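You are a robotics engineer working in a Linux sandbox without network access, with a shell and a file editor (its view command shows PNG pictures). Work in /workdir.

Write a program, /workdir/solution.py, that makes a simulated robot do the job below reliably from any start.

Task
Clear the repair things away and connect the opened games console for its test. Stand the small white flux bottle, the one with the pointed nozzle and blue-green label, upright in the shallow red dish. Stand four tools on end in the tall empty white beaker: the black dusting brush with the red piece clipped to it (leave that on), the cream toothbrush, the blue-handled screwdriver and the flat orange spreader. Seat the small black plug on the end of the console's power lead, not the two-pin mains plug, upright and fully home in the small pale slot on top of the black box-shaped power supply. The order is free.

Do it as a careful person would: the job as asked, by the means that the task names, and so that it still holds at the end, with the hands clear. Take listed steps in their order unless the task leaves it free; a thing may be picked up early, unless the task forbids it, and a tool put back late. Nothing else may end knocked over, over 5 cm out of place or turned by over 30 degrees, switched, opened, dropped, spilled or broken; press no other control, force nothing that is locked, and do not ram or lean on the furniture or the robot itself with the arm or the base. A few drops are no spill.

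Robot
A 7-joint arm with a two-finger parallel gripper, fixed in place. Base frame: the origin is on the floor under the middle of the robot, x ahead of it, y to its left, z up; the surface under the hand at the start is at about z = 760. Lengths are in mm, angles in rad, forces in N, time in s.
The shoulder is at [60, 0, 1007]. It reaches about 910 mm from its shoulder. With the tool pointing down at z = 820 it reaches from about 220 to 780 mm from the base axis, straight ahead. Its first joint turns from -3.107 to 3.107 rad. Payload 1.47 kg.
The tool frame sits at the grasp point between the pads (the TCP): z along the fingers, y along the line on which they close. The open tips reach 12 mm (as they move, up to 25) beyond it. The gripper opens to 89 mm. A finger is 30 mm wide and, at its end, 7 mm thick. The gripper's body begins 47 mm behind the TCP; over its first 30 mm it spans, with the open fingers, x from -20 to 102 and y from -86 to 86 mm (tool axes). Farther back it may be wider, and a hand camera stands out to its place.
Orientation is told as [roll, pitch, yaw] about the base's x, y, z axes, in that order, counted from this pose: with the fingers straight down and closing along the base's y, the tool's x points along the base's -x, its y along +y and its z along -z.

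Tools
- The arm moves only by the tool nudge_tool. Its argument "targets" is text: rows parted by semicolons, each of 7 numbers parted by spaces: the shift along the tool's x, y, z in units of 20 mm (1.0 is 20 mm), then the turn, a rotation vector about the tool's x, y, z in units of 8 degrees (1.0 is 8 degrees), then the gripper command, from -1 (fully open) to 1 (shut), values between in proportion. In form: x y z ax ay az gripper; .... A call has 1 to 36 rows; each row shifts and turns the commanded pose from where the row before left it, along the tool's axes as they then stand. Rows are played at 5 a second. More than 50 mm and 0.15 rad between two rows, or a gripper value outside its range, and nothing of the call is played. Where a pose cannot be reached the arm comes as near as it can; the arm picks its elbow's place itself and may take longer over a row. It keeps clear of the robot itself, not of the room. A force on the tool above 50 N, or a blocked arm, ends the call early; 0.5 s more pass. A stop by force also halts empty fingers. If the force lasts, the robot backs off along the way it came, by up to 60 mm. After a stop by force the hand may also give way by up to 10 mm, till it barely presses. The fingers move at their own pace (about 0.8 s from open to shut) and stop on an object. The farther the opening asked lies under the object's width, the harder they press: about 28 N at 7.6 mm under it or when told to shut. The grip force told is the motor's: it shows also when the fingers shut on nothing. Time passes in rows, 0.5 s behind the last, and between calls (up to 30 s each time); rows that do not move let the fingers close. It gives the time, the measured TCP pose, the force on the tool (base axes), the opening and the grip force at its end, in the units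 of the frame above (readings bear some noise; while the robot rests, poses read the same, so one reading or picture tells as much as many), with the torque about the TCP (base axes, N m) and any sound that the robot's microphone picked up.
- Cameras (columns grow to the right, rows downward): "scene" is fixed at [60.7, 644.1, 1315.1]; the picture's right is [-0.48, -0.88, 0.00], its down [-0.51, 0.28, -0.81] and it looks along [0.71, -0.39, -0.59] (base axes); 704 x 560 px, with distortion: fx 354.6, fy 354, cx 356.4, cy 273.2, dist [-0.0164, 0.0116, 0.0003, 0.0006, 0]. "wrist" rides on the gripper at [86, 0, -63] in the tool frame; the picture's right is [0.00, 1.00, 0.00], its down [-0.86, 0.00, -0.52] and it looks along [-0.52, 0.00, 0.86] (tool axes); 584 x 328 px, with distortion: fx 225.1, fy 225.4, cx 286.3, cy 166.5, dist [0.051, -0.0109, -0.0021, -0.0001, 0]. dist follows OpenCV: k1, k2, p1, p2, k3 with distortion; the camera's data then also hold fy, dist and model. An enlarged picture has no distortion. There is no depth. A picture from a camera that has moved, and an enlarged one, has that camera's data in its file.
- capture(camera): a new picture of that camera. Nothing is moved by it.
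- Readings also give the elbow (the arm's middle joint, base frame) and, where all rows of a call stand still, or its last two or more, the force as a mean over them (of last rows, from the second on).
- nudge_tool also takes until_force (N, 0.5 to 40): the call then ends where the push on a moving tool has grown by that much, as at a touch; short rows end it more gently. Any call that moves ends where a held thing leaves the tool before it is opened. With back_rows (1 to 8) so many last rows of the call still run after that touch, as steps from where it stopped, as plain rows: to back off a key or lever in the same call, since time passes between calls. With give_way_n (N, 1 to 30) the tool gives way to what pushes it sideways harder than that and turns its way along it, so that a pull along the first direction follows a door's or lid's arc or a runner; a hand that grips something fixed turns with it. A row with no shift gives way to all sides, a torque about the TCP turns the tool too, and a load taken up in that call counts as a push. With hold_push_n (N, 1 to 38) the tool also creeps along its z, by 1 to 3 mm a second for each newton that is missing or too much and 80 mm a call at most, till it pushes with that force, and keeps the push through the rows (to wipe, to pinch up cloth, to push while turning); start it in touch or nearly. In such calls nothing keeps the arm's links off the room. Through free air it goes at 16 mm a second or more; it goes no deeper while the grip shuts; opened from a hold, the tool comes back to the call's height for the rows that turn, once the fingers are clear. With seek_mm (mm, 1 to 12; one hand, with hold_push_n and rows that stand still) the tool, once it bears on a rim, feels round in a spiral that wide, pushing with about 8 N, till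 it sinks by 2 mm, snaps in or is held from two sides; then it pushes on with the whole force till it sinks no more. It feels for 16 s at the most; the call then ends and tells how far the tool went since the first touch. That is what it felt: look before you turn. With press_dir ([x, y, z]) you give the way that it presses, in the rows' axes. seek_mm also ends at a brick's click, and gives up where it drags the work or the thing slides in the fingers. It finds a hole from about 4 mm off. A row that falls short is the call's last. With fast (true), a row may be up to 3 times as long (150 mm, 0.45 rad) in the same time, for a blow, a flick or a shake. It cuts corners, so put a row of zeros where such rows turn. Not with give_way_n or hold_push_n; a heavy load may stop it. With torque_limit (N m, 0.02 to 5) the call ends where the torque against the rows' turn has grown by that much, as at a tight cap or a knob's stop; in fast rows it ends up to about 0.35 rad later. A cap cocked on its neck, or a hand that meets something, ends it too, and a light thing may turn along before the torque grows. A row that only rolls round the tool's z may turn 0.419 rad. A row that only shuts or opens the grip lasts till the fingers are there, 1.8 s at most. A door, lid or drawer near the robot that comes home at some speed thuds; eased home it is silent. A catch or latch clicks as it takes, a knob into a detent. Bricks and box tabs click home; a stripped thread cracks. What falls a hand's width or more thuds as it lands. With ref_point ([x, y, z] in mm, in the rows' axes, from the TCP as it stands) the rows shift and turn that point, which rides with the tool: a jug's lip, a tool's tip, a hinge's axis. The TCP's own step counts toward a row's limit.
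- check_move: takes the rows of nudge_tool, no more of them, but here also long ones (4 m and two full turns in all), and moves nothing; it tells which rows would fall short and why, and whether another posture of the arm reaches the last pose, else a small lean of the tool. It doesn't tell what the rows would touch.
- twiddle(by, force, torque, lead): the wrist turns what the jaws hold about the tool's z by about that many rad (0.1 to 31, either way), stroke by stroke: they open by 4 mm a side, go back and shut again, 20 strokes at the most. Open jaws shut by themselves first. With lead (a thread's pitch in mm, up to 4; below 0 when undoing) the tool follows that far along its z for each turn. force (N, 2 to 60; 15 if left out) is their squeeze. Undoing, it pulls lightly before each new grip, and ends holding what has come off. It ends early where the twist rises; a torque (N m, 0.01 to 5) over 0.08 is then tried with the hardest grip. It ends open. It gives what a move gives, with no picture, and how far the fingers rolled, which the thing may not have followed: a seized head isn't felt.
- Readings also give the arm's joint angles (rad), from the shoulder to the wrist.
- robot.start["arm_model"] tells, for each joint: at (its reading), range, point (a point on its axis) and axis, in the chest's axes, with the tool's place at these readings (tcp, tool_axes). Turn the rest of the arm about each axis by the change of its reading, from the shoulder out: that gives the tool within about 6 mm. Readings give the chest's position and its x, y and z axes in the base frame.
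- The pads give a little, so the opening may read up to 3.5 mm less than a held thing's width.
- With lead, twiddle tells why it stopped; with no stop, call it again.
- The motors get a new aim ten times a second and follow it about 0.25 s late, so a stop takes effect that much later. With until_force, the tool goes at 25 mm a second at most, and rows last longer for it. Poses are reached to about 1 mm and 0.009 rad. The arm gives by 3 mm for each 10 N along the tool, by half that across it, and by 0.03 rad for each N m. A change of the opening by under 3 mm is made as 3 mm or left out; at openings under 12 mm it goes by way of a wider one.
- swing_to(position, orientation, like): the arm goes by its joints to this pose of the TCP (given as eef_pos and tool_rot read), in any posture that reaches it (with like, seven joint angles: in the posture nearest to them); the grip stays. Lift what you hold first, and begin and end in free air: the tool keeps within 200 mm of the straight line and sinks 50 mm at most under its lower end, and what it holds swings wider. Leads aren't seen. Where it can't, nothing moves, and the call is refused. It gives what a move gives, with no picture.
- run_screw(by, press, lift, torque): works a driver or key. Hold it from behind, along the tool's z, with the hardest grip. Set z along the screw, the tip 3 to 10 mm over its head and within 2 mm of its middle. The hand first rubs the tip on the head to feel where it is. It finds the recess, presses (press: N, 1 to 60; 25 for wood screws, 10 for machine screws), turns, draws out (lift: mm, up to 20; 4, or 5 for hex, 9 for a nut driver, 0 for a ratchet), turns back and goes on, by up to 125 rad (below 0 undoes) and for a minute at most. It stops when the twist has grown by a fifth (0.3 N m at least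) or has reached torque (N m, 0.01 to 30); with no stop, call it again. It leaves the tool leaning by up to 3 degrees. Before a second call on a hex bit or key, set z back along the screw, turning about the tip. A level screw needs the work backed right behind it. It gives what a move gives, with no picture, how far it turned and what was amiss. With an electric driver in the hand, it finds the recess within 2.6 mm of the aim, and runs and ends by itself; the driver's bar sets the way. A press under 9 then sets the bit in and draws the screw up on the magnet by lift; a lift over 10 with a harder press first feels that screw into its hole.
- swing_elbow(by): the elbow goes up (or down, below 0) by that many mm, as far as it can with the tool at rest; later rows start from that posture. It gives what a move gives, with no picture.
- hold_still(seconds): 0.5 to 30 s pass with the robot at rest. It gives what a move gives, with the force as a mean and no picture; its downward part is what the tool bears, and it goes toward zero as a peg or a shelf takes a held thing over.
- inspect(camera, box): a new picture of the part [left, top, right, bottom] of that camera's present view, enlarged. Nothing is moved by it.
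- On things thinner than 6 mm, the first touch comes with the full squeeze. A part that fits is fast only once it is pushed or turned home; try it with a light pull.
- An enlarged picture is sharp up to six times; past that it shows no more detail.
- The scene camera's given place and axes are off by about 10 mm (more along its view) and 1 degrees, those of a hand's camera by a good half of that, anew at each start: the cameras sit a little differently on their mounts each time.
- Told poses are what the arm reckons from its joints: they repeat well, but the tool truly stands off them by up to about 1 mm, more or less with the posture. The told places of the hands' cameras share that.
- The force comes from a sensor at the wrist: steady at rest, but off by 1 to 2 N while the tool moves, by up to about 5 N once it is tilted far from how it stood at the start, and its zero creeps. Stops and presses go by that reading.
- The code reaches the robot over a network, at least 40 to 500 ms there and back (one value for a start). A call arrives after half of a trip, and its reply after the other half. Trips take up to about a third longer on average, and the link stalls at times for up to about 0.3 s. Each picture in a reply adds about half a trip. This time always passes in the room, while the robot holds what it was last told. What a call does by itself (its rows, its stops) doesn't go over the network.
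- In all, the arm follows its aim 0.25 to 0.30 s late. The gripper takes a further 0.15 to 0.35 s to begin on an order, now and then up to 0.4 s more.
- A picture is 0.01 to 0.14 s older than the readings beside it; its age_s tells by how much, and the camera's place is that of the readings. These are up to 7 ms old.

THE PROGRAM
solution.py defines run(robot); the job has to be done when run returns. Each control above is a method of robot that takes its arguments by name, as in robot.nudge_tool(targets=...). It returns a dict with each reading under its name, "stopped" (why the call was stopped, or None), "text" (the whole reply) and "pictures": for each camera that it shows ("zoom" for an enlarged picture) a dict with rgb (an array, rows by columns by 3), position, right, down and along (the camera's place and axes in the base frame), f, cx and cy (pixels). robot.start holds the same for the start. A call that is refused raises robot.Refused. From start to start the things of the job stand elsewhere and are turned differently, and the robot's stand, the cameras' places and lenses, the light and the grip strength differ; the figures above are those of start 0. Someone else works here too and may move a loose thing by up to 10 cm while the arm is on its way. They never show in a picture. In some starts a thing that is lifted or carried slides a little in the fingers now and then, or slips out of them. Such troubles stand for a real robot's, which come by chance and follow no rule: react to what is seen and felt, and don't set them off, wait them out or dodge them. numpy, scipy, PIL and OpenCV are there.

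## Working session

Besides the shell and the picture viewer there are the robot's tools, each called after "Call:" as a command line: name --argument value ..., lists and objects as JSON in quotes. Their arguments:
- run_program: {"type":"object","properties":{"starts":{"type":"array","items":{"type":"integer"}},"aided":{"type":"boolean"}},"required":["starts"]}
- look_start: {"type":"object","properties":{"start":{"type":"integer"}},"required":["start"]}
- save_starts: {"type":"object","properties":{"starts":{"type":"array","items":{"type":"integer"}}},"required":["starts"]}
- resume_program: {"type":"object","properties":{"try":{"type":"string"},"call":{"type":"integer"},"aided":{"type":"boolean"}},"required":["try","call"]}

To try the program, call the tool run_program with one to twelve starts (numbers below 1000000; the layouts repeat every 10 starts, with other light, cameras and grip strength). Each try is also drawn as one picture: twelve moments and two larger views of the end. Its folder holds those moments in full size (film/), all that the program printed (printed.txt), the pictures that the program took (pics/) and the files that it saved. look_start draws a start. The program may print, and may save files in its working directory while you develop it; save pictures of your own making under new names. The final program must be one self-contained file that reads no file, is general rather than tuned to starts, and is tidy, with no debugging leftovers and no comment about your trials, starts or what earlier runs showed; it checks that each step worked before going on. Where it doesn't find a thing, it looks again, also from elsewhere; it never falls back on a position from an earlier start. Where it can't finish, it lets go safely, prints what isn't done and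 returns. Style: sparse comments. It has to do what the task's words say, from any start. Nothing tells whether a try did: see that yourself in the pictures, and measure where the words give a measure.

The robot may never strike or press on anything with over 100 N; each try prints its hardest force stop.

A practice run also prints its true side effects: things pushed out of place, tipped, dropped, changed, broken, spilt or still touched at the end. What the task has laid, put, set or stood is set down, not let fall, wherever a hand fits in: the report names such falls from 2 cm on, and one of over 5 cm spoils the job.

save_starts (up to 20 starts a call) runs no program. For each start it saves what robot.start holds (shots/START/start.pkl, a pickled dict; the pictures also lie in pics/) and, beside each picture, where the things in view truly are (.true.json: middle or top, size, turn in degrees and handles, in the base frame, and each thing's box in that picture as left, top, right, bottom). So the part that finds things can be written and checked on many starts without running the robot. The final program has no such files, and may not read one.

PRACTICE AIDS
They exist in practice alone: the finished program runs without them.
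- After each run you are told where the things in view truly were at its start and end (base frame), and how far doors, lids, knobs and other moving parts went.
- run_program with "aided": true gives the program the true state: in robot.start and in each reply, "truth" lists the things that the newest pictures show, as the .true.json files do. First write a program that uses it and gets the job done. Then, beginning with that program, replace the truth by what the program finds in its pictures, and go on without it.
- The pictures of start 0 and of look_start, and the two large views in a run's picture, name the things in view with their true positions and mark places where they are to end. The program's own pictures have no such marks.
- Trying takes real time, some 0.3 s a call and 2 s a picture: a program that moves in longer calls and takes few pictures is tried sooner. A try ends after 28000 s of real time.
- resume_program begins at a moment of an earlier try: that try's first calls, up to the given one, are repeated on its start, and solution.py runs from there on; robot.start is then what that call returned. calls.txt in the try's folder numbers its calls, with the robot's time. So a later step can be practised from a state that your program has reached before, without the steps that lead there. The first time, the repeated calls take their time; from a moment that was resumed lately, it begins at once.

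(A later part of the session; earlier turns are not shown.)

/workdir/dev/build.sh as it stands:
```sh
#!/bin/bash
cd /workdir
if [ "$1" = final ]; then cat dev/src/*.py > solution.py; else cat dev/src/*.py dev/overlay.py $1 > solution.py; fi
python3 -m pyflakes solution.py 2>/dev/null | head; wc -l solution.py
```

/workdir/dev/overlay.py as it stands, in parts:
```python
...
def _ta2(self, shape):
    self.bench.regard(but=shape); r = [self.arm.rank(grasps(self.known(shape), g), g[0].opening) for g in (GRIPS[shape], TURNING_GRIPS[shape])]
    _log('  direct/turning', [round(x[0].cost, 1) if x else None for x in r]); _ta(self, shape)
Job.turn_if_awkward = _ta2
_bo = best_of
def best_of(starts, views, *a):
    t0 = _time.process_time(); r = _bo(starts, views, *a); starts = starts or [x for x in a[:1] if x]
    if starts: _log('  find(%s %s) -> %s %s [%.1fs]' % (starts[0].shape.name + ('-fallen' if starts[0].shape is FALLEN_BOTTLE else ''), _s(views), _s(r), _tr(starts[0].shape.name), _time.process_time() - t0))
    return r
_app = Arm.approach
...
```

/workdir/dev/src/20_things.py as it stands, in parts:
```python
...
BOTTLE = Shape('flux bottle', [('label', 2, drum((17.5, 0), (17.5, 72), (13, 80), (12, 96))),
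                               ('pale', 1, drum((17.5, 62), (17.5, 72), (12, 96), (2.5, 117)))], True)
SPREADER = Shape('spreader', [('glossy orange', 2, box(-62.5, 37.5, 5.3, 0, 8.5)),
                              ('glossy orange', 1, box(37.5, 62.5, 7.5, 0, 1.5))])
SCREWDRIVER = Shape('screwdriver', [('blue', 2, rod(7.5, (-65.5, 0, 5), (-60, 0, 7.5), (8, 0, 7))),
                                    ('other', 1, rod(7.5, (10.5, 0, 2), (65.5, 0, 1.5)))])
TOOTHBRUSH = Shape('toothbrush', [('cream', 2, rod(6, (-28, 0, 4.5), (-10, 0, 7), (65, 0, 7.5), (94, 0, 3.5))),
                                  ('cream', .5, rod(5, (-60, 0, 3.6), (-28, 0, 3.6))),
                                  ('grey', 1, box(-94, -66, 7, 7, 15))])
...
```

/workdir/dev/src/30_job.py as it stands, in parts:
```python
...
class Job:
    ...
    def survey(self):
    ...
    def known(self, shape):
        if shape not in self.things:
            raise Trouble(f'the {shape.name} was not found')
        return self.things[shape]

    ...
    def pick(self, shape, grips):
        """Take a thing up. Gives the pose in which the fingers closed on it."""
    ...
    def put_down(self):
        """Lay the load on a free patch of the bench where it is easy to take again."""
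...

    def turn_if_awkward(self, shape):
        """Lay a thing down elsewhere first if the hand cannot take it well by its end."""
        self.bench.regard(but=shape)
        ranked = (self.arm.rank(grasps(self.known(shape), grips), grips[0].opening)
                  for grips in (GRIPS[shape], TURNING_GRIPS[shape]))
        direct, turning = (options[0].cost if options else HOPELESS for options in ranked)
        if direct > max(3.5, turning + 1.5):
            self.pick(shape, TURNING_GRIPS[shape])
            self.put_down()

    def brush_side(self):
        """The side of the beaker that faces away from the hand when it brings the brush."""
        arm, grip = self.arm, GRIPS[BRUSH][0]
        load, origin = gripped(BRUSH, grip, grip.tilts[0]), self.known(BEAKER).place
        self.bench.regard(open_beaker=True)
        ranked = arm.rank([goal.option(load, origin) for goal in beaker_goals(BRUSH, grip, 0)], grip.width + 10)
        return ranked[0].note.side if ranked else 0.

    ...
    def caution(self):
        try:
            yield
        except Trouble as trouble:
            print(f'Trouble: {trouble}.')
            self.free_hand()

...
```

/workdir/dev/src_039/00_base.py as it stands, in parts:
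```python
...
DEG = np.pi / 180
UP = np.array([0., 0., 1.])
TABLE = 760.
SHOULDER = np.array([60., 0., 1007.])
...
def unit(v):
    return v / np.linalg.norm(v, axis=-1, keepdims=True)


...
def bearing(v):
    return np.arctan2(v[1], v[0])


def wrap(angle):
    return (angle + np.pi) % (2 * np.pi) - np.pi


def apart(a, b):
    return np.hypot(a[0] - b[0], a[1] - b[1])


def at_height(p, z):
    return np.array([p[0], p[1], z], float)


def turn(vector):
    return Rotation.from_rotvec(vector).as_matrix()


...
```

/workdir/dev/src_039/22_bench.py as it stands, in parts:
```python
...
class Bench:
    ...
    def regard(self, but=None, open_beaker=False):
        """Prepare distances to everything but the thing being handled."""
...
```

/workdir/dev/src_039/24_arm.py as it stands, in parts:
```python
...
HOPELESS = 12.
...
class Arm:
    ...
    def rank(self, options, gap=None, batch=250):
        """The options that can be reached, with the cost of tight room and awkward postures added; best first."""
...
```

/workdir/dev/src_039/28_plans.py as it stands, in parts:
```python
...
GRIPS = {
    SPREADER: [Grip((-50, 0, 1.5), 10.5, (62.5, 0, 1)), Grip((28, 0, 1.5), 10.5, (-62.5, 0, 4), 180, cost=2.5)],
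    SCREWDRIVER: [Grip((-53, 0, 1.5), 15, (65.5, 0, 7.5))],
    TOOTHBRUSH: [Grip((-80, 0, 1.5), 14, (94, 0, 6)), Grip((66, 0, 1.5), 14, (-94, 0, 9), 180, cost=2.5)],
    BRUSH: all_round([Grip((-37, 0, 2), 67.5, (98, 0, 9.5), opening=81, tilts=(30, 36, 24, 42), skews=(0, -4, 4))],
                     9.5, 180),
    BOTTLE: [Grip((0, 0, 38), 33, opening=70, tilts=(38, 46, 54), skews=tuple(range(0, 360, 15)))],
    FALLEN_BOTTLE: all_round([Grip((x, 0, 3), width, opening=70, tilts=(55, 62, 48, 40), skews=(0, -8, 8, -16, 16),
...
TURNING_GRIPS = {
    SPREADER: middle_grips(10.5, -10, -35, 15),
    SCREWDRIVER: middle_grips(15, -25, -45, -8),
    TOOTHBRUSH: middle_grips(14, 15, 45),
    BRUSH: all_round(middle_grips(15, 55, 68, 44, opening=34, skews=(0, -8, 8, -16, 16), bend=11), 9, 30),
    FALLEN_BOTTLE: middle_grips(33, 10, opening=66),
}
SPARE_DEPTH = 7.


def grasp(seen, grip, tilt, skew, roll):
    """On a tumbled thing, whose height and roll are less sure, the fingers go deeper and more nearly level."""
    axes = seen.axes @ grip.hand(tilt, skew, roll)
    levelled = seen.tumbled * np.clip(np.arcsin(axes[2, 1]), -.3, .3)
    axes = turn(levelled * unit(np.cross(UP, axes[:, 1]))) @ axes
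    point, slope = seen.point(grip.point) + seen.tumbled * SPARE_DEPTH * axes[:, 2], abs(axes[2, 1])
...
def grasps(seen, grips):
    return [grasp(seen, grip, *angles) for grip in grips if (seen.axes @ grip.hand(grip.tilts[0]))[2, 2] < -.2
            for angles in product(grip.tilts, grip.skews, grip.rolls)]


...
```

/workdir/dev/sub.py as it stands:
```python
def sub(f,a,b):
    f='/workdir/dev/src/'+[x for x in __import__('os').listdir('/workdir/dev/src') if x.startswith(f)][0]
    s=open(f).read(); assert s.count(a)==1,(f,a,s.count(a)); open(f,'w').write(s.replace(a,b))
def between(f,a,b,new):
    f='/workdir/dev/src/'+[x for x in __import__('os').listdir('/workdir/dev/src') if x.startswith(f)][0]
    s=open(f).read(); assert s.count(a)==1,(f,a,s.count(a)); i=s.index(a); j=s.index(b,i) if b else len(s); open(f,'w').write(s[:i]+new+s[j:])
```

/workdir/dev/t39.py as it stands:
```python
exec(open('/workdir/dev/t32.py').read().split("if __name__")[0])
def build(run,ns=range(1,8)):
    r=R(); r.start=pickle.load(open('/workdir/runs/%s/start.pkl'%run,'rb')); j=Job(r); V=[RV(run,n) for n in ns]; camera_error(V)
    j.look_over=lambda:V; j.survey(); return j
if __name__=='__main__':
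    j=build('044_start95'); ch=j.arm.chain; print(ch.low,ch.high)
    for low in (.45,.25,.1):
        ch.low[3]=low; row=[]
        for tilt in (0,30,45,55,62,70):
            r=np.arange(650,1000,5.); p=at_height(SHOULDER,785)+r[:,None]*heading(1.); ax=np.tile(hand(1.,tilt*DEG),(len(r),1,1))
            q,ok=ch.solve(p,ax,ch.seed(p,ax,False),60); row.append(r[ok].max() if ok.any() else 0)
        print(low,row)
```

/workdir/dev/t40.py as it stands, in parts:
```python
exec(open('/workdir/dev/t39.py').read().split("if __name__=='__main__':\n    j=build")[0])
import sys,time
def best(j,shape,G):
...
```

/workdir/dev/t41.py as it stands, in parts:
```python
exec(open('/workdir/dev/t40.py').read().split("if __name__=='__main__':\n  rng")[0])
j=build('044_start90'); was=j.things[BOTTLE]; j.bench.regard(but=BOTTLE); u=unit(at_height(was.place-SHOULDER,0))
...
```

```bash
cd /workdir; cp -r dev/src dev/src_044; cat dev/sub.py; cat dev/overlay.py | head -80; python3 - <<'E'
exec(open('/workdir/dev/sub.py').read())
sub('28',"tilts=(38, 46, 54), skews=tuple","tilts=(38, 46, 54, 62), skews=tuple")
sub('28',"""SPARE_DEPTH = 7.

""",'''SPARE_DEPTH = 7.


def reaching(grips):
    """The same grips with the arm stretched out: the wide open fingers come at a slant and turn the thing square."""
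    return [replace(grip, opening=84, tilts=(55, 45), skews=(-42, 42, -52, 52, -60, 60)) for grip in grips]

''')
sub('30','''        self.bench.regard(but=shape)
        ranked = (self.arm.rank(grasps(self.known(shape), grips), grips[0].opening)
                  for grips in (GRIPS[shape], TURNING_GRIPS[shape]))
        direct, turning = (options[0].cost if options else HOPELESS for options in ranked)
        if direct > max(3.5, turning + 1.5):
            self.pick(shape, TURNING_GRIPS[shape])
            self.put_down()
''','''        def cost(grips):
            ranked = self.arm.rank(grasps(self.known(shape), grips), grips[0].opening)
            return ranked[0].cost if ranked else HOPELESS + 2

        self.bench.regard(but=shape)
        turning = TURNING_GRIPS[shape]
        if cost(turning) > HOPELESS:
            turning = reaching(turning)
        if cost(GRIPS[shape]) > max(3.5, cost(turning) + 1.5):
            self.pick(shape, turning)
            self.put_down()
''')
E
dev/build.sh; cat > dev/t43.py <<'E'
exec(open('/workdir/dev/t40.py').read().split("if __name__=='__main__':\n  rng")[0])
j=build('044_start95'); was=j.things[SCREWDRIVER]; j.bench.regard(but=SCREWDRIVER); u=unit(at_height(was.place-SHOULDER,0)); az=bearing(u)
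print('rel',wrap(was.yaw-az)/DEG,apart(was.place,SHOULDER))
T=TURNING_GRIPS[SCREWDRIVER]
V={'now':T,'reach':reaching(T)}
for name,G in V.items():
  for rel in (60,75,90,105,120):
    row=[]
    for r in range(800,915,10):
        j.things[SCREWDRIVER]=replace(was,place=at_height(SHOULDER+r*u,TABLE),axes=turn(UP*(az+rel*DEG))); rk=j.arm.rank(grasps(j.things[SCREWDRIVER],G),G[0].opening); row.append('%d:%s'%(r,'%.1f/%d/%d'%(rk[0].cost,*rk[0].note[2:4]) if rk else '-'))
    print(name,rel,*row,flush=True)
E
timeout 500 python3 dev/t43.py
```

```text
def sub(f,a,b):
    f='/workdir/dev/src/'+[x for x in __import__('os').listdir('/workdir/dev/src') if x.startswith(f)][0]
    s=open(f).read(); assert s.count(a)==1,(f,a,s.count(a)); open(f,'w').write(s.replace(a,b))
def between(f,a,b,new):
    f='/workdir/dev/src/'+[x for x in __import__('os').listdir('/workdir/dev/src') if x.startswith(f)][0]
    s=open(f).read(); assert s.count(a)==1,(f,a,s.count(a)); i=s.index(a); j=s.index(b,i) if b else len(s); open(f,'w').write(s[:i]+new+s[j:])


# ======== DEV OVERLAY (not part of the final program)
import pickle as _pk, time as _time, traceback as _tb
np.set_printoptions(precision=1, suppress=True, linewidth=200)
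_LOG = open('log.txt', 'w'); _T = {}; _N = [0, 0, 0.]
_NAMES = {'beaker': 'water beaker', 'flux bottle': 'flux bottle', 'spreader': 'paste spreader', 'screwdriver': 'torx screwdriver', 'toothbrush': 'toothbrush', 'dish': 'screw dish', 'brush': 'dusting brush', 'power supply': 'console power supply', 'plug': 'console lead plug'}
def _log(*a): print(*a, file=_LOG, flush=True)
def _tr(name):
    t = _T.get(_NAMES[name]); return '' if t is None else 'TRUE %s yaw %s tilt %s z %s' % (t['centre'], t['yaw'], t['tilt'], t['foot_top_z'])
def _s(x):
    if isinstance(x, Sighting): return '%s@%s yaw %.0f pitch %.0f sc %.2f' % (x.shape.name, x.place, x.yaw / DEG, np.arcsin(np.clip(-x.axes[2, 0], -1, 1)) / DEG, x.score) + (' TUMBLED mid %s tilt %.0f' % (x.middle, np.arccos(np.clip(x.axes[2, 2], -1, 1)) / DEG) if x.tumbled else '')
    if isinstance(x, Option):
        n = x.note
        n = 'grip%s face %s dir %s %s' % (np.array(n[1].point), n[1].face, n[1].direction, n[2:]) if isinstance(n, tuple) else ('goal %s drop %s side %.0f c%.1f' % (n.place, n.drop, n.side / DEG, n.cost) if isinstance(n, Goal) else '')
        return 'opt %s z%s cost %.1f %s q%s' % (x.p, np.array2string(x.axes[:, 2], precision=2), x.cost, n, x.posture)
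    if isinstance(x, Shape): return x.name
    if isinstance(x, (list, tuple, set)): return '[%s]' % ', '.join(map(_s, list(x)[:4])) if len(x) < 5 else '[%d]' % len(x) + (_s(x[0]) if isinstance(x, list) and isinstance(x[0], Sighting) else '')
    if isinstance(x, View): return 'v%s' % getattr(x, 'n', '?')
    if isinstance(x, (Grip, Job, Arm, Goal)): return ''
    return str(x)
_call = Arm.call
def _call2(self, control, **k):
    robot = self.robot
    class P:
        Refused = robot.Refused
        def __getattr__(s, name):
            def f(**kk):
                try: r = getattr(robot, name)(**kk)
                except robot.Refused as e: _N[0] += 1; _log('    #%d %s REFUSED %s' % (_N[0], name, e), self.p, np.array2string(self.q, precision=2), np.array(kk.get('position', 0)), np.array2string(np.array(kk.get('like', 0)), precision=2)); raise
                _N[0] += 1
                for t in r.get('truth') or []:
                    if 'centre' in t: _T[t['name']] = t
                if 'pictures' in r and r['pictures']: _P[0] = list(r['pictures'].values())[0]
                if 'eef_pos' in r and name not in ('capture', 'inspect'):
                    ex = (' STOP ' + r['stopped'][:60] if r['stopped'] else '') + (' HEARD %s' % r['heard'] if r.get('heard') else '') + (' SHORT' if 'short' in r['text'] else '')
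                    if name == 'swing_to' and np.abs(np.array(k['like']) - r['joint angles']).max() > .25: ex += ' POSTURE %s vs %s' % (np.array(r['joint angles']), np.array(k['like']))
                    _log('    #%d t%.0f %s%s %s F%s gap %.1f%s' % (_N[0], r['time'], name[:5], '!%g' % k['until_force'] if 'until_force' in k else '', np.array(r['eef_pos']), np.array(r['wrist_force']), r['finger_gap'], ex))
                elif name == 'check_move' and r.get('would fall short'): _log('    #%d check %s' % (_N[0], r['would fall short']))
                return r
            return f
    self.robot = P()
    try: return _call(self, control, **k)
    finally: self.robot = robot
_P = [None]
Arm.call = _call2
_look = Arm.look
def _look2(self, *a, **k):
    v = _look(self, *a, **k); _N[1] += 1; v.n = _N[1]
    _pk.dump(dict(_P[0], tcp=self.p, R=self.axes, gap=self.gap, white=self.white, err=self.mount_error, truth=dict(_T), load=None if self.load is None else (self.load.shape.name, self.load.place, self.load.axes),
                  things={s.name: (t.place, t.axes) for s, t in self.bench.things.items() if s is not FALLEN_BOTTLE}), open('v%02d.pkl' % v.n, 'wb'))
    _log('    look v%d' % v.n)
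    t = self.load and _T.get(_NAMES[self.load.shape.name])
    if t:
        c = self.carried(); corners = np.vstack([x[2] for x in c.shape.parts[:1 if c.shape is BOTTLE else 9]]); mid = (corners.min(0) + corners.max(0)) / 2
        if c.shape is BOTTLE: mid[2] = 43
        _log('    HAND v%d %s true-est (thing axes) %s tilt true %s est %.0f' % (v.n, c.shape.name, (np.array(t['centre']) - c.point(mid)) @ c.axes, t['tilt'], np.arccos(np.clip(c.axes[2, 2], -1, 1)) / DEG))
    return v
Arm.look = _look2
def _wrap(owner, name, head=False):
    f = owner[name] if isinstance(owner, dict) else getattr(owner, name)
    def g(*a, **k):
        t0 = _time.process_time()
        if head: _log('%s %s (#%d)' % (name.upper(), ' '.join(_s(x) for x in a[:2]), _N[0]))
        try: r = f(*a, **k)
        except Trouble as e: _log('  %s TROUBLE %s' % (name, e)); raise
        sh = [x for x in a if isinstance(x, Shape)]
        if r is not None or not head: _log('  %s(%s) -> %s %s [%.1fs]' % (name, ' '.join(_s(x) for x in a[:2]).strip(), _s(r), _tr(sh[0].name) if sh else '', _time.process_time() - t0))
        return r
    if isinstance(owner, dict): owner[name] = g
    else: setattr(owner, name, g)
for _n in ('ring_centre', 'barrel_centre', 'rim_centre', 'camera_error'):
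    if _n in globals(): _wrap(globals(), _n)
for _n in ('survey', 'stand_tool', 'stand_bottle', 'seat_plug', 'pick', 'free_hand', 'bring', 'put_down', 'review', 'turn_over'):
    if hasattr(Job, _n): _wrap(Job, _n, True)
for _n in ('check_beaker', 'check_dish', 'check_socket', 'brush_side', 'push_plug', 'insert', 'close_on'):
    if hasattr(Job, _n): _wrap(Job, _n)
_wrap(globals(), 'tumbles')
_se = Job.search
def _se2(self, shape, views):
1688 solution.py
rel 77.02263389668995 820.5579447999268
now 60 800:1.9/25/-20 810:2.1/35/-10 820:2.6/35/-20 830:2.9/35/-20 840:3.6/35/-30 850:4.2/35/-30 860:4.3/45/-30 870:4.9/45/-30 880:6.4/45/-42 890:7.2/45/-42 900:- 910:-
now 75 800:3.6/35/-30 810:3.8/35/-30 820:5.4/45/-30 830:5.6/35/-42 840:6.1/45/-42 850:6.2/45/-42 860:- 870:- 880:- 890:- 900:- 910:-
now 90 800:5.6/35/42 810:6.3/45/42 820:6.7/45/42 830:- 840:- 850:- 860:- 870:- 880:- 890:- 900:- 910:-
now 105 800:3.8/35/30 810:4.5/45/30 820:4.5/45/30 830:6.1/45/30 840:6.3/45/42 850:7.4/45/42 860:- 870:- 880:- 890:- 900:- 910:-
now 120 800:2.8/35/20 810:3.1/35/20 820:3.5/45/20 830:3.9/45/20 840:4.5/45/30 850:5.0/45/30 860:6.7/45/42 870:7.7/45/42 880:- 890:- 900:- 910:-
reach 60 800:4.4/45/-42 810:4.4/45/-42 820:4.0/55/-42 830:3.9/55/-42 840:3.9/55/-42 850:3.9/55/-42 860:3.9/55/-42 870:3.9/55/-42 880:3.9/55/-42 890:3.9/55/-42 900:4.6/55/-42 910:6.5/55/-52
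reach 75 800:4.4/45/-42 810:4.4/45/-42 820:4.4/45/-42 830:4.4/45/-42 840:4.4/45/-42 850:4.6/45/-42 860:5.8/55/-52 870:5.8/55/-52 880:6.2/55/-52 890:7.9/55/-60 900:- 910:-
reach 90 800:4.6/45/42 810:4.2/55/42 820:4.1/55/42 830:4.4/55/42 840:6.0/55/52 850:6.1/55/52 860:7.6/55/52 870:8.7/55/60 880:- 890:- 900:- 910:-
reach 105 800:4.6/45/42 810:4.6/45/42 820:4.3/55/42 830:4.1/55/42 840:4.1/55/42 850:4.1/55/42 860:4.6/55/42 870:6.4/55/52 880:7.7/55/52 890:- 900:- 910:-
reach 120 800:4.6/45/42 810:4.6/45/42 820:4.6/55/42 830:4.1/55/42 840:4.1/55/42 850:4.1/55/42 860:4.1/55/42 870:4.0/55/42 880:4.5/55/42 890:7.2/55/52 900:- 910:-
```

```bash
cd /workdir; sed -n 80,140p dev/overlay.py; python3 - <<'E'
exec(open('/workdir/dev/sub.py').read())
between('30',"        def cost(grips):","    def brush_side",'''        self.bench.regard(but=shape)
        for grips in (TURNING_GRIPS[shape], reaching(TURNING_GRIPS[shape])):
            turning = self.effort(shape, grips)
            if turning < HOPELESS:
                if self.effort(shape, GRIPS[shape]) > max(3.5, turning + 1.5):
                    self.pick(shape, grips)
                    self.put_down()
                return

''')
sub('30','''    def turn_if_awkward(self, shape):''','''    def effort(self, shape, grips):
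        ranked = self.arm.rank(grasps(self.known(shape), grips), grips[0].opening)
        return ranked[0].cost if ranked else np.inf

    def turn_if_awkward(self, shape):''')
E
cat > dev/x_reach.py <<'E'
def run(robot):
    j=Job(robot); j.survey()
    for shape, sk in ((SCREWDRIVER,60),(SPREADER,60),(TOOTHBRUSH,60),(SCREWDRIVER,52)):
        G=[replace(g,skews=(-sk,sk)) for g in reaching(TURNING_GRIPS[shape])]
        with j.caution():
            j.pick(shape,G); j.put_down(); print(shape.name, sk, 'laid')
E
dev/build.sh dev/x_reach.py
```

```text
def _se2(self, shape, views):
    _log('SEARCH', shape.name, self.bench.touched[shape.name]); _se(self, shape, views); _log('  search ->', _s(self.things.get(shape)), _tr(shape.name))
Job.search = _se2
_ta = Job.turn_if_awkward
def _ta2(self, shape):
    self.bench.regard(but=shape); r = [self.arm.rank(grasps(self.known(shape), g), g[0].opening) for g in (GRIPS[shape], TURNING_GRIPS[shape])]
    _log('  direct/turning', [round(x[0].cost, 1) if x else None for x in r]); _ta(self, shape)
Job.turn_if_awkward = _ta2
_bo = best_of
def best_of(starts, views, *a):
    t0 = _time.process_time(); r = _bo(starts, views, *a); starts = starts or [x for x in a[:1] if x]
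    if starts: _log('  find(%s %s) -> %s %s [%.1fs]' % (starts[0].shape.name + ('-fallen' if starts[0].shape is FALLEN_BOTTLE else ''), _s(views), _s(r), _tr(starts[0].shape.name), _time.process_time() - t0))
    return r
_app = Arm.approach
def _app2(self, ranked):
    o = _app(self, ranked)
    if o.way or o.cost > 1: _log('  chose', _s(o), 'of', len(ranked), 'no.', ranked.index(o))
    return o
Arm.approach = _app2
_ml = Job.measure_load
def _ml2(self, *a, **k):
    arm = self.arm; before = arm.load; r = _ml(self, *a, **k)
    if arm.load is not None: _log('  load', _s(arm.load.carried(arm.p, arm.axes)), 'moved', before.axes.T @ (arm.load.place - before.place), 'turned %.1f' % (Rotation.from_matrix(before.axes.T @ arm.load.axes).magnitude() / DEG), _tr(arm.load.shape.name))
    return r
Job.measure_load = _ml2
_cb = Job.check_beaker
def _cb2(self):
    r = _cb(self); b = _T.get('water beaker')
    for n in ('paste spreader', 'torx screwdriver', 'dusting brush', 'toothbrush'):
        t = _T.get(n)
        if b and t and t['centre'][2] > 790: d = np.array(t['centre']) - b['centre']; _log('    IN %s r %.0f dir %.0f yaw %s tilt %s z %s' % (n, np.hypot(*d[:2]), bearing(d) / DEG, t['yaw'], t['tilt'], t['foot_top_z']))
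    return r
Job.check_beaker = _cb2
_run = run
def run(robot):
    _pk.dump(robot.start, open('start.pkl', 'wb'))
    try: _run(robot)
    except Exception: _log(_tb.format_exc()); raise
1695 solution.py
```

Call:
run_program --starts '[5,8]' --aided true

```text
start 5: the program ran to its end; ended at 310 s after 194 calls; force stops 0; side effects: none; picture: runs/045_start5/film.png
truly, at the start (base frame, mm): flux bottle middle [425.0, 401.0, 803.0], turned 120.0 degrees; screw dish top [690.0, 160.0, 764.0], turned -90.0 degrees; dusting brush middle [818.0, 291.0, 769.0], turned -81.0 degrees; water beaker middle [329.0, -84.0, 825.0], turned 106.0 degrees; toothbrush middle [313.0, 612.0, 767.0], turned 141.0 degrees; torx screwdriver middle [381.0, 760.0, 767.0], turned 145.0 degrees; paste spreader middle [298.0, 420.0, 764.0], turned -122.0 degrees; console lead plug middle [688.0, 327.0, 771.0], turned -89.0 degrees; console power supply middle [560.0, 305.0, 784.0], turned 180.0 degrees
truly, at the end (base frame, mm): screw dish top [690.0, 160.0, 764.0], turned -90.0 degrees; dusting brush middle [818.0, 291.0, 769.0], turned -81.0 degrees; water beaker middle [329.0, -84.0, 825.0], turned 106.0 degrees; toothbrush middle [329.0, 663.0, 767.0], turned -117.0 degrees; torx screwdriver middle [452.0, 855.0, 767.0], turned 53.0 degrees; paste spreader middle [312.0, 412.0, 764.0], turned 106.0 degrees; console lead plug middle [688.0, 327.0, 771.0], turned -89.0 degrees; console power supply middle [560.0, 305.0, 784.0], turned 180.0 degrees; alcohol bottle cap middle [524.0, 522.0, 924.0], turned -89.0 degrees; isopropyl alcohol bottle middle [524.0, 522.0, 844.0], turned -89.0 degrees; near box latch middle [624.0, 741.0, 778.0],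 turned to -0.0 degrees (shut 0.0, open 90.0); resistor box lid middle [669.0, 685.0, 791.0], turned to -0.0 degrees (shut 0.0, open 105.0); console front cover middle [580.0, 501.0, 785.0], turned -90.0 degrees; resistor kit box middle [669.0, 686.0, 772.0], turned -90.0 degrees; antistatic foam block middle [696.0, 698.0, 799.0], turned -19.0 degrees; programmer board middle [711.0, 705.0, 814.0], turned 82.0 degrees
truly, parts that move: 12 V key slides from 0 (shut) to 2 (open) mm: -0 at the start, -0 to -0 on the way, -0 at the end; resistor box lid turns from 0 (shut) to 105 (open) degrees: -0 at the start, -0 to -0 on the way, -0 at the end; cooling fan rotor turns from 0 (shut) to 360 (open) degrees: -0 at the start, -0 to -0 on the way, -0 at the end; soldering station power key slides from 0 (shut) to 2 (open) mm: -0 at the start, -0 to -0 on the way, -0 at the end; temperature dial turns from -120 (shut) to 120 (open) degrees: -120 at the start, -120 to -120 on the way, -120 at the end; fume extractor key slides from 0 (shut) to 2 (open) mm: -0 at the start, -0 to -0 on the way, -0 at the end; brass wool slides from 0 (shut) to 12 (open) mm: -0 at the start, -0 to -0 on the way, -0 at the end; near box latch turns from 0 (shut) to 90 (open) degrees: -0 at the start, -0 to -0 on the way, -0 at the end
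Trouble: there is no clear way for the hand.
spreader 60 laid
Trouble: the toothbrush slipped out of the fingers.
Trouble: there is no clear way for the hand.

start 8: the program ran to its end; ended at 291 s after 165 calls; force stops 0; side effects: none; picture: runs/045_start8/film.png
truly, at the start (base frame, mm): flux bottle middle [394.0, 472.0, 803.0], turned -59.0 degrees; screw dish top [690.0, 110.0, 764.0], turned -90.0 degrees; dusting brush middle [818.0, 241.0, 769.0], turned -81.0 degrees; water beaker middle [298.0, -4.0, 825.0], turned -169.0 degrees; toothbrush middle [286.0, 418.0, 767.0], turned 110.0 degrees; torx screwdriver middle [443.0, 699.0, 767.0], turned 49.0 degrees; paste spreader middle [331.0, 239.0, 764.0], turned -146.0 degrees; console lead plug middle [688.0, 277.0, 771.0], turned -89.0 degrees; console power supply middle [560.0, 255.0, 784.0], turned 180.0 degrees; alcohol bottle cap middle [524.0, 472.0, 924.0], turned -88.0 degrees; flux bottle nozzle cap middle [394.0, 472.0, 857.0], turned -59.0 degrees; 12 V key middle [520.0, 258.0, 810.0], slid to -0.0 (shut 0.0, open 2.0)
truly, at the end (base frame, mm): flux bottle middle [421.0, 493.0, 803.0], turned -64.0 degrees; screw dish top [690.0, 110.0, 764.0], turned -90.0 degrees; dusting brush middle [818.0, 241.0, 769.0], turned -81.0 degrees; water beaker middle [298.0, -4.0, 825.0], turned -169.0 degrees; toothbrush middle [370.0, 507.0, 767.0], turned 140.0 degrees; torx screwdriver middle [510.0, 690.0, 767.0], turned 40.0 degrees; console lead plug middle [688.0, 277.0, 771.0], turned -89.0 degrees; console power supply middle [560.0, 255.0, 784.0], turned 180.0 degrees; flux bottle nozzle cap middle [421.0, 493.0, 857.0], turned -64.0 degrees; alcohol bottle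 cap middle [524.0, 472.0, 924.0], turned -88.0 degrees; isopropyl alcohol bottle middle [524.0, 472.0, 844.0], turned -88.0 degrees; resistor bundle middle [606.0, 643.0, 765.0], turned -88.0 degrees; console front cover middle [580.0, 451.0, 785.0], turned -90.0 degrees; resistor box lid middle [668.0, 635.0, 791.0], turned to -0.0 degrees (shut 0.0, open 105.0); resistor kit box middle [668.0, 637.0, 772.0], turned -90.0 degrees; antistatic foam block middle [696.0, 649.0, 799.0], turned -19.0 degrees
truly, parts that move: 12 V key slides from 0 (shut) to 2 (open) mm: -0 at the start, -0 to -0 on the way, -0 at the end; resistor box lid turns from 0 (shut) to 105 (open) degrees: -0 at the start, -0 to -0 on the way, -0 at the end; near box latch turns from 0 (shut) to 90 (open) degrees: -0 at the start, -0 to -0 on the way, -0 at the end; cooling fan rotor turns from 0 (shut) to 360 (open) degrees: -0 at the start, -0 to -0 on the way, -0 at the end; soldering station power key slides from 0 (shut) to 2 (open) mm: -0 at the start, -0 to -0 on the way, -0 at the end; temperature dial turns from -120 (shut) to 120 (open) degrees: -120 at the start, -120 to -120 on the way, -120 at the end; brass wool slides from 0 (shut) to 12 (open) mm: -0 at the start, -0 to -0 on the way, -0 at the end
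Trouble: there is no clear way for the hand.
Trouble: the spreader slipped out of the fingers.
Trouble: the fingers could not take the toothbrush.
Trouble: there is no clear way for the hand.
```

```bash
cd /workdir; grep -v "look v\|swing" runs/045_start5/log.txt | cut -c1-210 | sed -n 14,110p
```

```text
    #23 t36 nudge [ 421.5 -261.9 1073.6] F[0.2 0.2 0. ] gap 84.0
  chose opt [412.8 725.7 788.2] z[ 0.07  0.82 -0.57] cost 7.7 grip[-37.    0.    1.5] face 0.0 dir 0 (55, -60, 0) q[ 1.1  0.7  0.   1.5  1.6  0.3 -1.8] of 12 no. 0
  find(screwdriver [v8]) -> screwdriver@[383.9 758.9 760. ] yaw 145 pitch -0 sc 0.89 TRUE [381.0, 760.0, 767.0] yaw 145.0 tilt 0 z [760.0, 775.0] [0.0s]
    #30 t47 nudge!4.5 [410.9 698.7 840.5] F[-0.2  0.2  0.3] gap 84.0
    #31 t49 nudge!3.5 [413.  719.4 800.6] F[-0.1  0.4  0. ] gap 84.0
    #32 t51 nudge!2.5 [412.6 725.8 789.2] F[0.1 0.4 0.6] gap 84.0
    #33 t54 nudge [412.4 726.1 789.6] F[-0.3  0.3  2.3] gap 17.7
  find(screwdriver [v9]) -> screwdriver@[413.3 796.2 760.5] yaw 91 pitch -0 sc 0.77 TRUE [413.0, 798.0, 767.0] yaw 91.0 tilt 0 z [760.0, 775.0] [0.0s]
  close_on(opt [413.1 725.7 788.2] z[ 0.07  0.82 -0.57] cost 7.4 grip[-37.    0.    1.5] face 0.0 dir 0 (55, -60, 0) qNone) -> False  [0.1s]
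    #35 t56 nudge [412.8 726.1 789. ] F[-0.1  0.3  0.3] gap 83.7
    #36 t57 nudge [408.6 675.9 881.7] F[-0.4  0.3  0.3] gap 83.7
  find(screwdriver [v10]) -> screwdriver@[413.3 795.8 760. ] yaw 91 pitch -0 sc 0.86 TRUE [413.0, 798.0, 767.0] yaw 91.0 tilt 0 z [760.0, 775.0] [0.0s]
    #38 t58 nudge [408.5 676.6 882. ] F[0.  0.3 0.2] gap 83.7
  chose opt [403.9 752.6 788.2] z[ 0.7   0.42 -0.57] cost 7.8 grip[-37.    0.    1.5] face 0.0 dir 0 (55, -60, 0) q[ 1.3  0.9  0.   1.3 -1.3  0.6  1.7] of 5 no. 0
  find(screwdriver [v11]) -> screwdriver@[412.8 795.8 760. ] yaw 91 pitch -0 sc 0.92 TRUE [413.0, 798.0, 767.0] yaw 91.0 tilt 0 z [760.0, 775.0] [0.0s]
    #45 t68 nudge!4.5 [380.8 738.7 841.5] F[0.2 0.5 0.3] gap 83.7
    #46 t71 nudge!3.5 [398.2 749.1 800.5] F[ 0.  -0.2  0.3] gap 83.7
    #47 t73 nudge!2.5 [402.9 753.5 787.4] F[-0.1  0.2  0.2] gap 83.7
    #48 t75 nudge [403.1 753.2 788.7] F[ 0.  -0.3  2.6] gap 17.7
  find(screwdriver [v12]) -> screwdriver@[458.8 790.2 761.7] yaw 34 pitch -1 sc 0.76 TRUE [463.0, 793.0, 767.0] yaw 34.0 tilt 0 z [760.0, 775.0] [0.0s]
  close_on(opt [403.4 752.6 788.2] z[ 0.7   0.42 -0.57] cost 7.4 grip[-37.    0.    1.5] face 0.0 dir 0 (55, -60, 0) qNone) -> False  [0.1s]
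    #50 t77 nudge [402.6 752.7 787.5] F[-0.1  0.6  0.4] gap 83.2
    #51 t79 nudge [361.5 727.4 883.7] F[0.  0.3 0.7] gap 83.2
  find(screwdriver [v13]) -> screwdriver@[461.7 791.8 760. ] yaw 34 pitch -0 sc 0.90 TRUE [463.0, 793.0, 767.0] yaw 34.0 tilt 0 z [760.0, 775.0] [0.0s]
    #53 t80 nudge [361.8 727.4 883.5] F[0.1 0.4 0.6] gap 83.2
  chose opt [415.4 747.9 788.2] z[-0.06  0.82 -0.57] cost 8.4 grip[-57.    0.    1.5] face 0.0 dir 0 (55, 60, 0) q[ 1.   0.8  0.   1.3  1.4  0.5 -1.7] of 4 no. 0
  find(screwdriver [v14]) -> screwdriver@[461.1 792.3 760. ] yaw 34 pitch -0 sc 0.92 TRUE [463.0, 793.0, 767.0] yaw 34.0 tilt 0 z [760.0, 775.0] [0.0s]
    #60 t90 nudge!4.5 [416.7 722.  840.1] F[-0.2  0.6  0.5] gap 83.2
    #61 t92 nudge!3.5 [415.3 742.1 800.8] F[-0.2  0.8  0.3] gap 83.2
    #62 t95 nudge!2.5 [415.2 748.4 788.7] F[0.  0.7 0.4] gap 83.2
    #63 t97 nudge [415.4 748.4 788.8] F[0.2 0.8 0.3] gap 0.0
  close_on(opt [414.8 748.4 788.2] z[-0.06  0.82 -0.57] cost 7.9 grip[-57.    0.    1.5] face 0.0 dir 0 (55, 60, 0) qNone) -> False  [0.0s]
    #64 t99 nudge [415.4 748.4 788.8] F[0.  0.6 0.3] gap 84.5
    #65 t101 nudge [418.1 699.1 881.7] F[0.  0.4 0.2] gap 84.5
  find(screwdriver [v15]) -> screwdriver@[457.3 814.3 760. ] yaw 43 pitch -0 sc 0.90 TRUE [459.0, 816.0, 767.0] yaw 43.0 tilt 0 z [760.0, 775.0] [0.0s]
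    #67 t102 nudge [418.1 699.3 881.7] F[0.  0.4 0.2] gap 84.5
  pick TROUBLE there is no clear way for the hand
FREE_HAND  (#67)
    #68 t106 nudge!8 [419.9 674.3 969.8] F[-0.2  0.6  0.2] gap 84.5
PICK  spreader (#68)
    #69 t107 nudge [419.7 674.3 969. ] F[0.  0.7 0.3] gap 84.5
  chose opt [284.6 417.5 788.1] z[ 0.82 -0.03 -0.57] cost 7.9 grip[2.  0.  1.5] face 0.0 dir 180 (55, -60, 0) q[ 1.5  0.2  0.   2.3 -1.1  1.1  2.4] of 25 no. 0
  find(spreader [v16]) -> spreader@[299.3 419.8 760. ] yaw -122 pitch -0 sc 0.84 TRUE [298.0, 420.0, 764.0] yaw -122.0 tilt 0 z [760.0, 769.0] [0.0s]
    #75 t117 nudge!4.5 [260.8 419.6 839.4] F[0.1 0.3 0.2] gap 84.5
    #76 t119 nudge!3.5 [279.5 418.8 801.1] F[0.1 0.3 0.6] gap 84.5
    #77 t122 nudge!2.5 [286.3 418.3 788.8] F[0.4 0.5 0.4] gap 84.5
    #78 t124 nudge [285.4 421.4 795.3] F[-0.8  0.  14.1] gap 0.0
  close_on(opt [286.4 418.6 788.1] z[ 0.82 -0.03 -0.57] cost 7.4 grip[2.  0.  1.5] face 0.0 dir 180 (55, -60, 0) qNone) -> False  [0.0s]
    #79 t127 nudge [284.9 421.2 795.4] F[0.1 0.4 0.3] gap 83.7
    #80 t128 nudge [238.8 418.4 875.7] F[0.3 0.3 0.5] gap 83.7
  find(spreader [v17]) -> spreader@[303.1 420.1 760. ] yaw -151 pitch -0 sc 0.86 TRUE [303.0, 420.0, 764.0] yaw -151.0 tilt 0 z [760.0, 769.0] [0.0s]
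    #82 t130 nudge [239.1 418.5 875.5] F[0.3 0.3 0.4] gap 83.7
  chose opt [291.2 425.3 788.1] z[ 0.7  -0.43 -0.57] cost 7.6 grip[2.  0.  1.5] face 0.0 dir 180 (55, -60, 0) q[ 1.5  0.5  0.   1.8 -0.8  1.5  2.4] of 20 no. 0
  find(spreader [v18]) -> spreader@[303.3 419.8 760. ] yaw -152 pitch -0 sc 0.83 TRUE [303.0, 420.0, 764.0] yaw -151.0 tilt 0 z [760.0, 769.0] [0.1s]
    #86 t134 nudge!4.5 [268.2 439.4 839.9] F[0.4 0.3 0.4] gap 83.7
    #87 t136 nudge!3.5 [286.5 428.3 800.2] F[0.3 0.2 0.4] gap 83.7
    #88 t138 nudge!2.5 [291.5 425.5 788.3] F[0.3 0.5 0.5] gap 83.7
    #89 t141 nudge [291.3 426.2 792.1] F[-0.1 -0.7  9.2] gap 13.5
  find(spreader [v19]) -> None TRUE [309.0, 420.0, 764.0] yaw 171.0 tilt 0 z [760.0, 769.0] [0.0s]
  close_on(opt [291.5 425.  788.1] z[ 0.7  -0.43 -0.57] cost 7.4 grip[2.  0.  1.5] face 0.0 dir 180 (55, -60, 0) qNone) -> True  [0.1s]
    #91 t143 nudge [249.2 451.6 883.3] F[0.4 0.8 0.3] gap 11.2
  pick(spreader) -> opt [291.5 425.  788.1] z[ 0.7  -0.43 -0.57] cost 7.4 grip[2.  0.  1.5] face 0.0 dir 180 (55, -60, 0) qNone TRUE [267.0, 443.0, 854.0] yaw 156.0 tilt 5 z [848.0, 859.0] [0.6s]
PUT_DOWN  (#91)
  chose opt [307.7 431.  788.3] z[ 0.12 -0.81 -0.57] cost 2.4 goal [300.  415.7 760. ] drop 0.0 side 0 c2.3 q[ 1.3  1.  -0.   1.  -0.4  2.   2.7] of 32 no. 0
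    #94 t147 nudge!3.5 [307.7 431.3 806.9] F[0.4 0.4 0.2] gap 11.2
    #95 t149 nudge!2.5 [307.9 431.1 794.4] F[0.2 0.2 1. ] gap 11.2 STOP stopped in row 9: the force on the tool changed by as much a
    #96 t150 nudge [307.7 431.2 796.3] F[0.3 0.3 0.3] gap 11.2
    #97 t152 nudge [307.8 431.2 796.3] F[0.5 0.2 0.2] gap 32.8
    #98 t154 nudge [301.9 466.1 831.2] F[ 0.4  0.2 -0.2] gap 32.8
    #99 t156 nudge [301.4 464.9 871.7] F[0.2 0.1 0.3] gap 32.8
PICK  toothbrush (#99)
    #100 t158 nudge [301.4 464.9 871.7] F[0.3 0.1 0.3] gap 84.0
  chose opt [280.1 625.7 788.2] z[ 0.77  0.29 -0.57] cost 7.7 grip[27.   0.   1.5] face 0.0 dir 180 (55, 60, 0) q[ 1.5  0.5  0.   1.8 -1.3  0.9  2.1] of 13 no. 0
  find(toothbrush [v20]) -> toothbrush@[312.4 613.2 760. ] yaw 141 pitch -0 sc 0.86 TRUE [313.0, 612.0, 767.0] yaw 141.0 tilt 0 z [760.0, 775.0] [0.0s]
    #105 t165 nudge!4.5 [254.7 616.  839.4] F[0.  0.4 0.7] gap 84.0
    #106 t168 nudge!3.5 [274.1 623.8 800.1] F[0.1 0.6 0.6] gap 84.0
    #107 t170 nudge!2.5 [279.9 625.1 787.6] F[0.4 0.7 0.6] gap 84.0
    #108 t172 nudge [281.9 627.8 797.4] F[ 0.7  0.4 11.3] gap 0.0
  close_on(opt [280.3 626.  788.2] z[ 0.77  0.29 -0.57] cost 7.4 grip[27.   0.   1.5] face 0.0 dir 180 (55, 60, 0) qNone) -> False  [0.0s]
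    #109 t174 nudge [281.9 627.7 797.2] F[0.1 0.6 0.4] gap 84.0
    #110 t176 nudge [233.3 606.9 873.4] F[-0.2  0.6  0.4] gap 84.0
  find(toothbrush [v21]) -> toothbrush@[321.5 618.8 760. ] yaw 155 pitch -0 sc 0.85 TRUE [321.0, 618.0, 767.0] yaw 155.0 tilt 0 z [760.0, 775.0] [0.0s]
    #112 t177 nudge [233.5 606.8 874.2] F[0.2 0.7 0.5] gap 84.0
  chose opt [287.2 623.4 788.2] z[ 0.67  0.47 -0.57] cost 7.6 grip[27.   0.   1.5] face 0.0 dir 180 (55, 60, 0) q[ 1.4  0.4  0.   2.  -1.6  0.6  2.2] of 13 no. 0
  find(toothbrush [v22]) -> toothbrush@[320.4 619.1 760. ] yaw 155 pitch -0 sc 0.86 TRUE [321.0, 618.0, 767.0] yaw 155.0 tilt 0 z [760.0, 775.0] [0.0s]
    #116 t181 nudge!4.5 [263.5 607.6 839.2] F[-0.2  0.7  0.6] gap 84.0
    #117 t184 nudge!3.5 [281.9 620.2 802.1] F[0.  0.8 0.6] gap 84.0
    #118 t186 nudge!2.5 [285.7 623.9 787.5] F[-0.1  0.5  0.8] gap 84.0
    #119 t188 nudge [286.1 627.5 797.4] F[-0.3  1.3 12.1] gap 0.0
  close_on(opt [286.1 623.7 788.2] z[ 0.67  0.47 -0.57] cost 7.4 grip[27.   0.   1.5] face 0.0 dir 180 (55, 60, 0) qNone) -> False  [0.0s]
    #120 t190 nudge [285.9 627.6 797.3] F[0.  0.5 0.4] gap 83.7
    #121 t192 nudge [245.9 592.8 873.4] F[0.  0.9 0.3] gap 83.7
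  find(toothbrush [v23]) -> toothbrush@[327.6 628.4 760. ] yaw 169 pitch -0 sc 0.85 TRUE [328.0, 628.0, 767.0] yaw 169.0 tilt 0 z [760.0, 775.0] [0.0s]
    #123 t193 nudge [246.1 592.9 873.1] F[0.1 0.9 0.4] gap 83.7
  chose opt [293.3 624.5 788.2] z[ 0.54  0.62 -0.57] cost 7.7 grip[27.   0.   1.5] face 0.0 dir 180 (55, 60, 0) q[ 1.3  0.4 -0.   2.  -2.   0.4  2.3] of 13 no. 0
  find(toothbrush [v24]) -> toothbrush@[327.7 627.9 760. ] yaw 169 pitch -0 sc 0.86 TRUE [328.0, 628.0, 767.0] yaw 169.0 tilt 0 z [760.0, 775.0] [0.0s]
    #127 t197 nudge!4.5 [276.4 604.5 839.7] F[0.  0.6 0.5] gap 83.7
```

```bash
cd /workdir; rm -r dev/src; cp -r dev/src_044 dev/src; python3 - <<'E'
exec(open('/workdir/dev/sub.py').read())
sub('28',"tilts=(38, 46, 54), skews=tuple","tilts=(38, 46, 54, 62), skews=tuple")
E
cat > dev/x_b62.py <<'E'
GRIPS[BOTTLE]=[replace(GRIPS[BOTTLE][0],tilts=(62,))]
ORDER=(BOTTLE,)
E
dev/build.sh dev/x_b62.py
```

```text
1681 solution.py
```

Call:
run_program --starts '[0,3]' --aided true

```text
start 0: the program ran to its end; ended at 102 s after 74 calls; force stops 0; side effects: none; picture: runs/046_start0/film.png
truly, at the start (base frame, mm): flux bottle middle [560.0, 663.0, 803.0], turned -145.0 degrees; screw dish top [740.0, 110.0, 764.0], turned -90.0 degrees; dusting brush middle [868.0, 241.0, 769.0], turned -81.0 degrees; water beaker middle [460.0, 138.0, 825.0], turned -8.0 degrees; toothbrush middle [349.0, 53.0, 767.0], turned -104.0 degrees; torx screwdriver middle [401.0, 537.0, 767.0], turned -45.0 degrees; paste spreader middle [378.0, 388.0, 764.0], turned -8.0 degrees; console lead plug middle [738.0, 277.0, 771.0], turned -89.0 degrees; console power supply middle [610.0, 255.0, 784.0], turned 180.0 degrees; alcohol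 bottle cap middle [574.0, 472.0, 924.0], turned -89.0 degrees; 12 V key middle [570.0, 258.0, 810.0], slid to -0.0 (shut 0.0, open 2.0); isopropyl alcohol bottle middle [574.0, 472.0, 844.0], turned -89.0 degrees
truly, at the end (base frame, mm): flux bottle middle [739.0, 109.0, 807.0], turned -159.0 degrees; screw dish top [739.0, 110.0, 764.0], turned -91.0 degrees; dusting brush middle [868.0, 241.0, 769.0], turned -81.0 degrees; water beaker middle [460.0, 138.0, 825.0], turned -8.0 degrees; toothbrush middle [349.0, 53.0, 767.0], turned -104.0 degrees; torx screwdriver middle [401.0, 537.0, 767.0], turned -45.0 degrees; paste spreader middle [378.0, 388.0, 764.0], turned -8.0 degrees; console lead plug middle [738.0, 277.0, 771.0], turned -89.0 degrees; console power supply middle [610.0, 255.0, 784.0], turned 180.0 degrees; flux bottle nozzle cap middle [739.0, 109.0, 861.0], turned -159.0 degrees; soldering station power key middle [689.0, 27.0, 846.0], slid to -0.0 (shut 0.0, open 2.0); temperature dial middle [732.0, -25.0, 853.0], turned to -120.0 degrees (shut -120.0, open 120.0); practice board middle [655.0, 155.0, 770.0], turned -90.0 degrees; screw dish middle [739.0, 110.0, 770.0], turned -91.0 degrees; soldering station middle [720.0, -1.0, 802.0], turned -90.0 degrees; 12 V key middle [570.0, 258.0, 810.0], slid to -0.0 (shut 0.0, open 2.0)
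truly, parts that move: 12 V key slides from 0 (shut) to 2 (open) mm: -0 at the start, -0 to -0 on the way, -0 at the end; resistor box lid turns from 0 (shut) to 105 (open) degrees: -0 at the start, -0 to -0 on the way, -0 at the end; cooling fan rotor turns from 0 (shut) to 360 (open) degrees: -0 at the start, -0 to -0 on the way, -0 at the end; soldering station power key slides from 0 (shut) to 2 (open) mm: -0 at the start, -0 to -0 on the way, -0 at the end; temperature dial turns from -120 (shut) to 120 (open) degrees: -120 at the start, -120 to -120 on the way, -120 at the end; brass wool slides from 0 (shut) to 12 (open) mm: -0 at the start, -0 to -0 on the way, -0 at the end; near box latch turns from 0 (shut) to 90 (open) degrees: -0 at the start, -0 to -0 on the way, -0 at the end
All done.

start 3: the program ran to its end; ended at 111 s after 76 calls; force stops 0; side effects: none; picture: runs/046_start3/film.png
truly, at the start (base frame, mm): flux bottle middle [442.0, 741.0, 803.0], turned -156.0 degrees; screw dish top [690.0, 110.0, 764.0], turned -90.0 degrees; dusting brush middle [818.0, 241.0, 769.0], turned -81.0 degrees; water beaker middle [364.0, -119.0, 825.0], turned -103.0 degrees; toothbrush middle [366.0, 493.0, 767.0], turned 37.0 degrees; torx screwdriver middle [406.0, 348.0, 767.0], turned -75.0 degrees; paste spreader middle [289.0, 133.0, 764.0], turned -111.0 degrees; console lead plug middle [688.0, 277.0, 771.0], turned -89.0 degrees; console power supply middle [560.0, 255.0, 784.0], turned 180.0 degrees; soldering station power key middle [640.0, 28.0, 846.0], slid to -0.0 (shut 0.0, open 2.0); soldering iron lead middle [530.0, -6.0, 769.0]; 12 V key middle [520.0, 258.0, 810.0], slid to -0.0 (shut 0.0, open 2.0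); temperature dial middle [682.0, -24.0, 853.0], turned to -120.0 degrees (shut -120.0, open 120.0); practice board middle [605.0, 155.0, 770.0], turned -90.0 degrees; soldering station middle [670.0, 0.0, 802.0], turned -90.0 degrees
truly, at the end (base frame, mm): flux bottle middle [690.0, 110.0, 807.0], turned 130.0 degrees; screw dish top [690.0, 110.0, 764.0], turned -90.0 degrees; dusting brush middle [818.0, 241.0, 769.0], turned -81.0 degrees; water beaker middle [364.0, -119.0, 825.0], turned -103.0 degrees; toothbrush middle [366.0, 493.0, 767.0], turned 37.0 degrees; torx screwdriver middle [406.0, 348.0, 767.0], turned -75.0 degrees; paste spreader middle [289.0, 133.0, 764.0], turned -111.0 degrees; console lead plug middle [688.0, 277.0, 771.0], turned -89.0 degrees; console power supply middle [560.0, 255.0, 784.0], turned 180.0 degrees; flux bottle nozzle cap middle [690.0, 110.0, 861.0], turned 130.0 degrees; soldering station power key middle [640.0, 28.0, 846.0], slid to -0.0 (shut 0.0, open 2.0); temperature dial middle [682.0, -24.0, 853.0], turned to -120.0 degrees (shut -120.0, open 120.0); soldering station middle [670.0, 0.0, 802.0], turned -90.0 degrees; screw dish middle [690.0, 110.0, 770.0], turned -90.0 degrees; practice board middle [605.0, 155.0, 770.0], turned -90.0 degrees; 12 V key middle [520.0, 258.0, 810.0], slid to -0.0 (shut 0.0, open 2.0)
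truly, parts that move: soldering station power key slides from 0 (shut) to 2 (open) mm: -0 at the start, -0 to -0 on the way, -0 at the end; 12 V key slides from 0 (shut) to 2 (open) mm: -0 at the start, -0 to -0 on the way, -0 at the end; temperature dial turns from -120 (shut) to 120 (open) degrees: -120 at the start, -120 to -120 on the way, -120 at the end; resistor box lid turns from 0 (shut) to 105 (open) degrees: -0 at the start, -0 to -0 on the way, -0 at the end; cooling fan rotor turns from 0 (shut) to 360 (open) degrees: -0 at the start, -0 to -0 on the way, -0 at the end; brass wool slides from 0 (shut) to 12 (open) mm: -0 at the start, -0 to -0 on the way, -0 at the end; near box latch turns from 0 (shut) to 90 (open) degrees: -0 at the start, -0 to -0 on the way, -0 at the end
All done.
```

```bash
cd /workdir; dev/build.sh
```

```text
1679 solution.py
```

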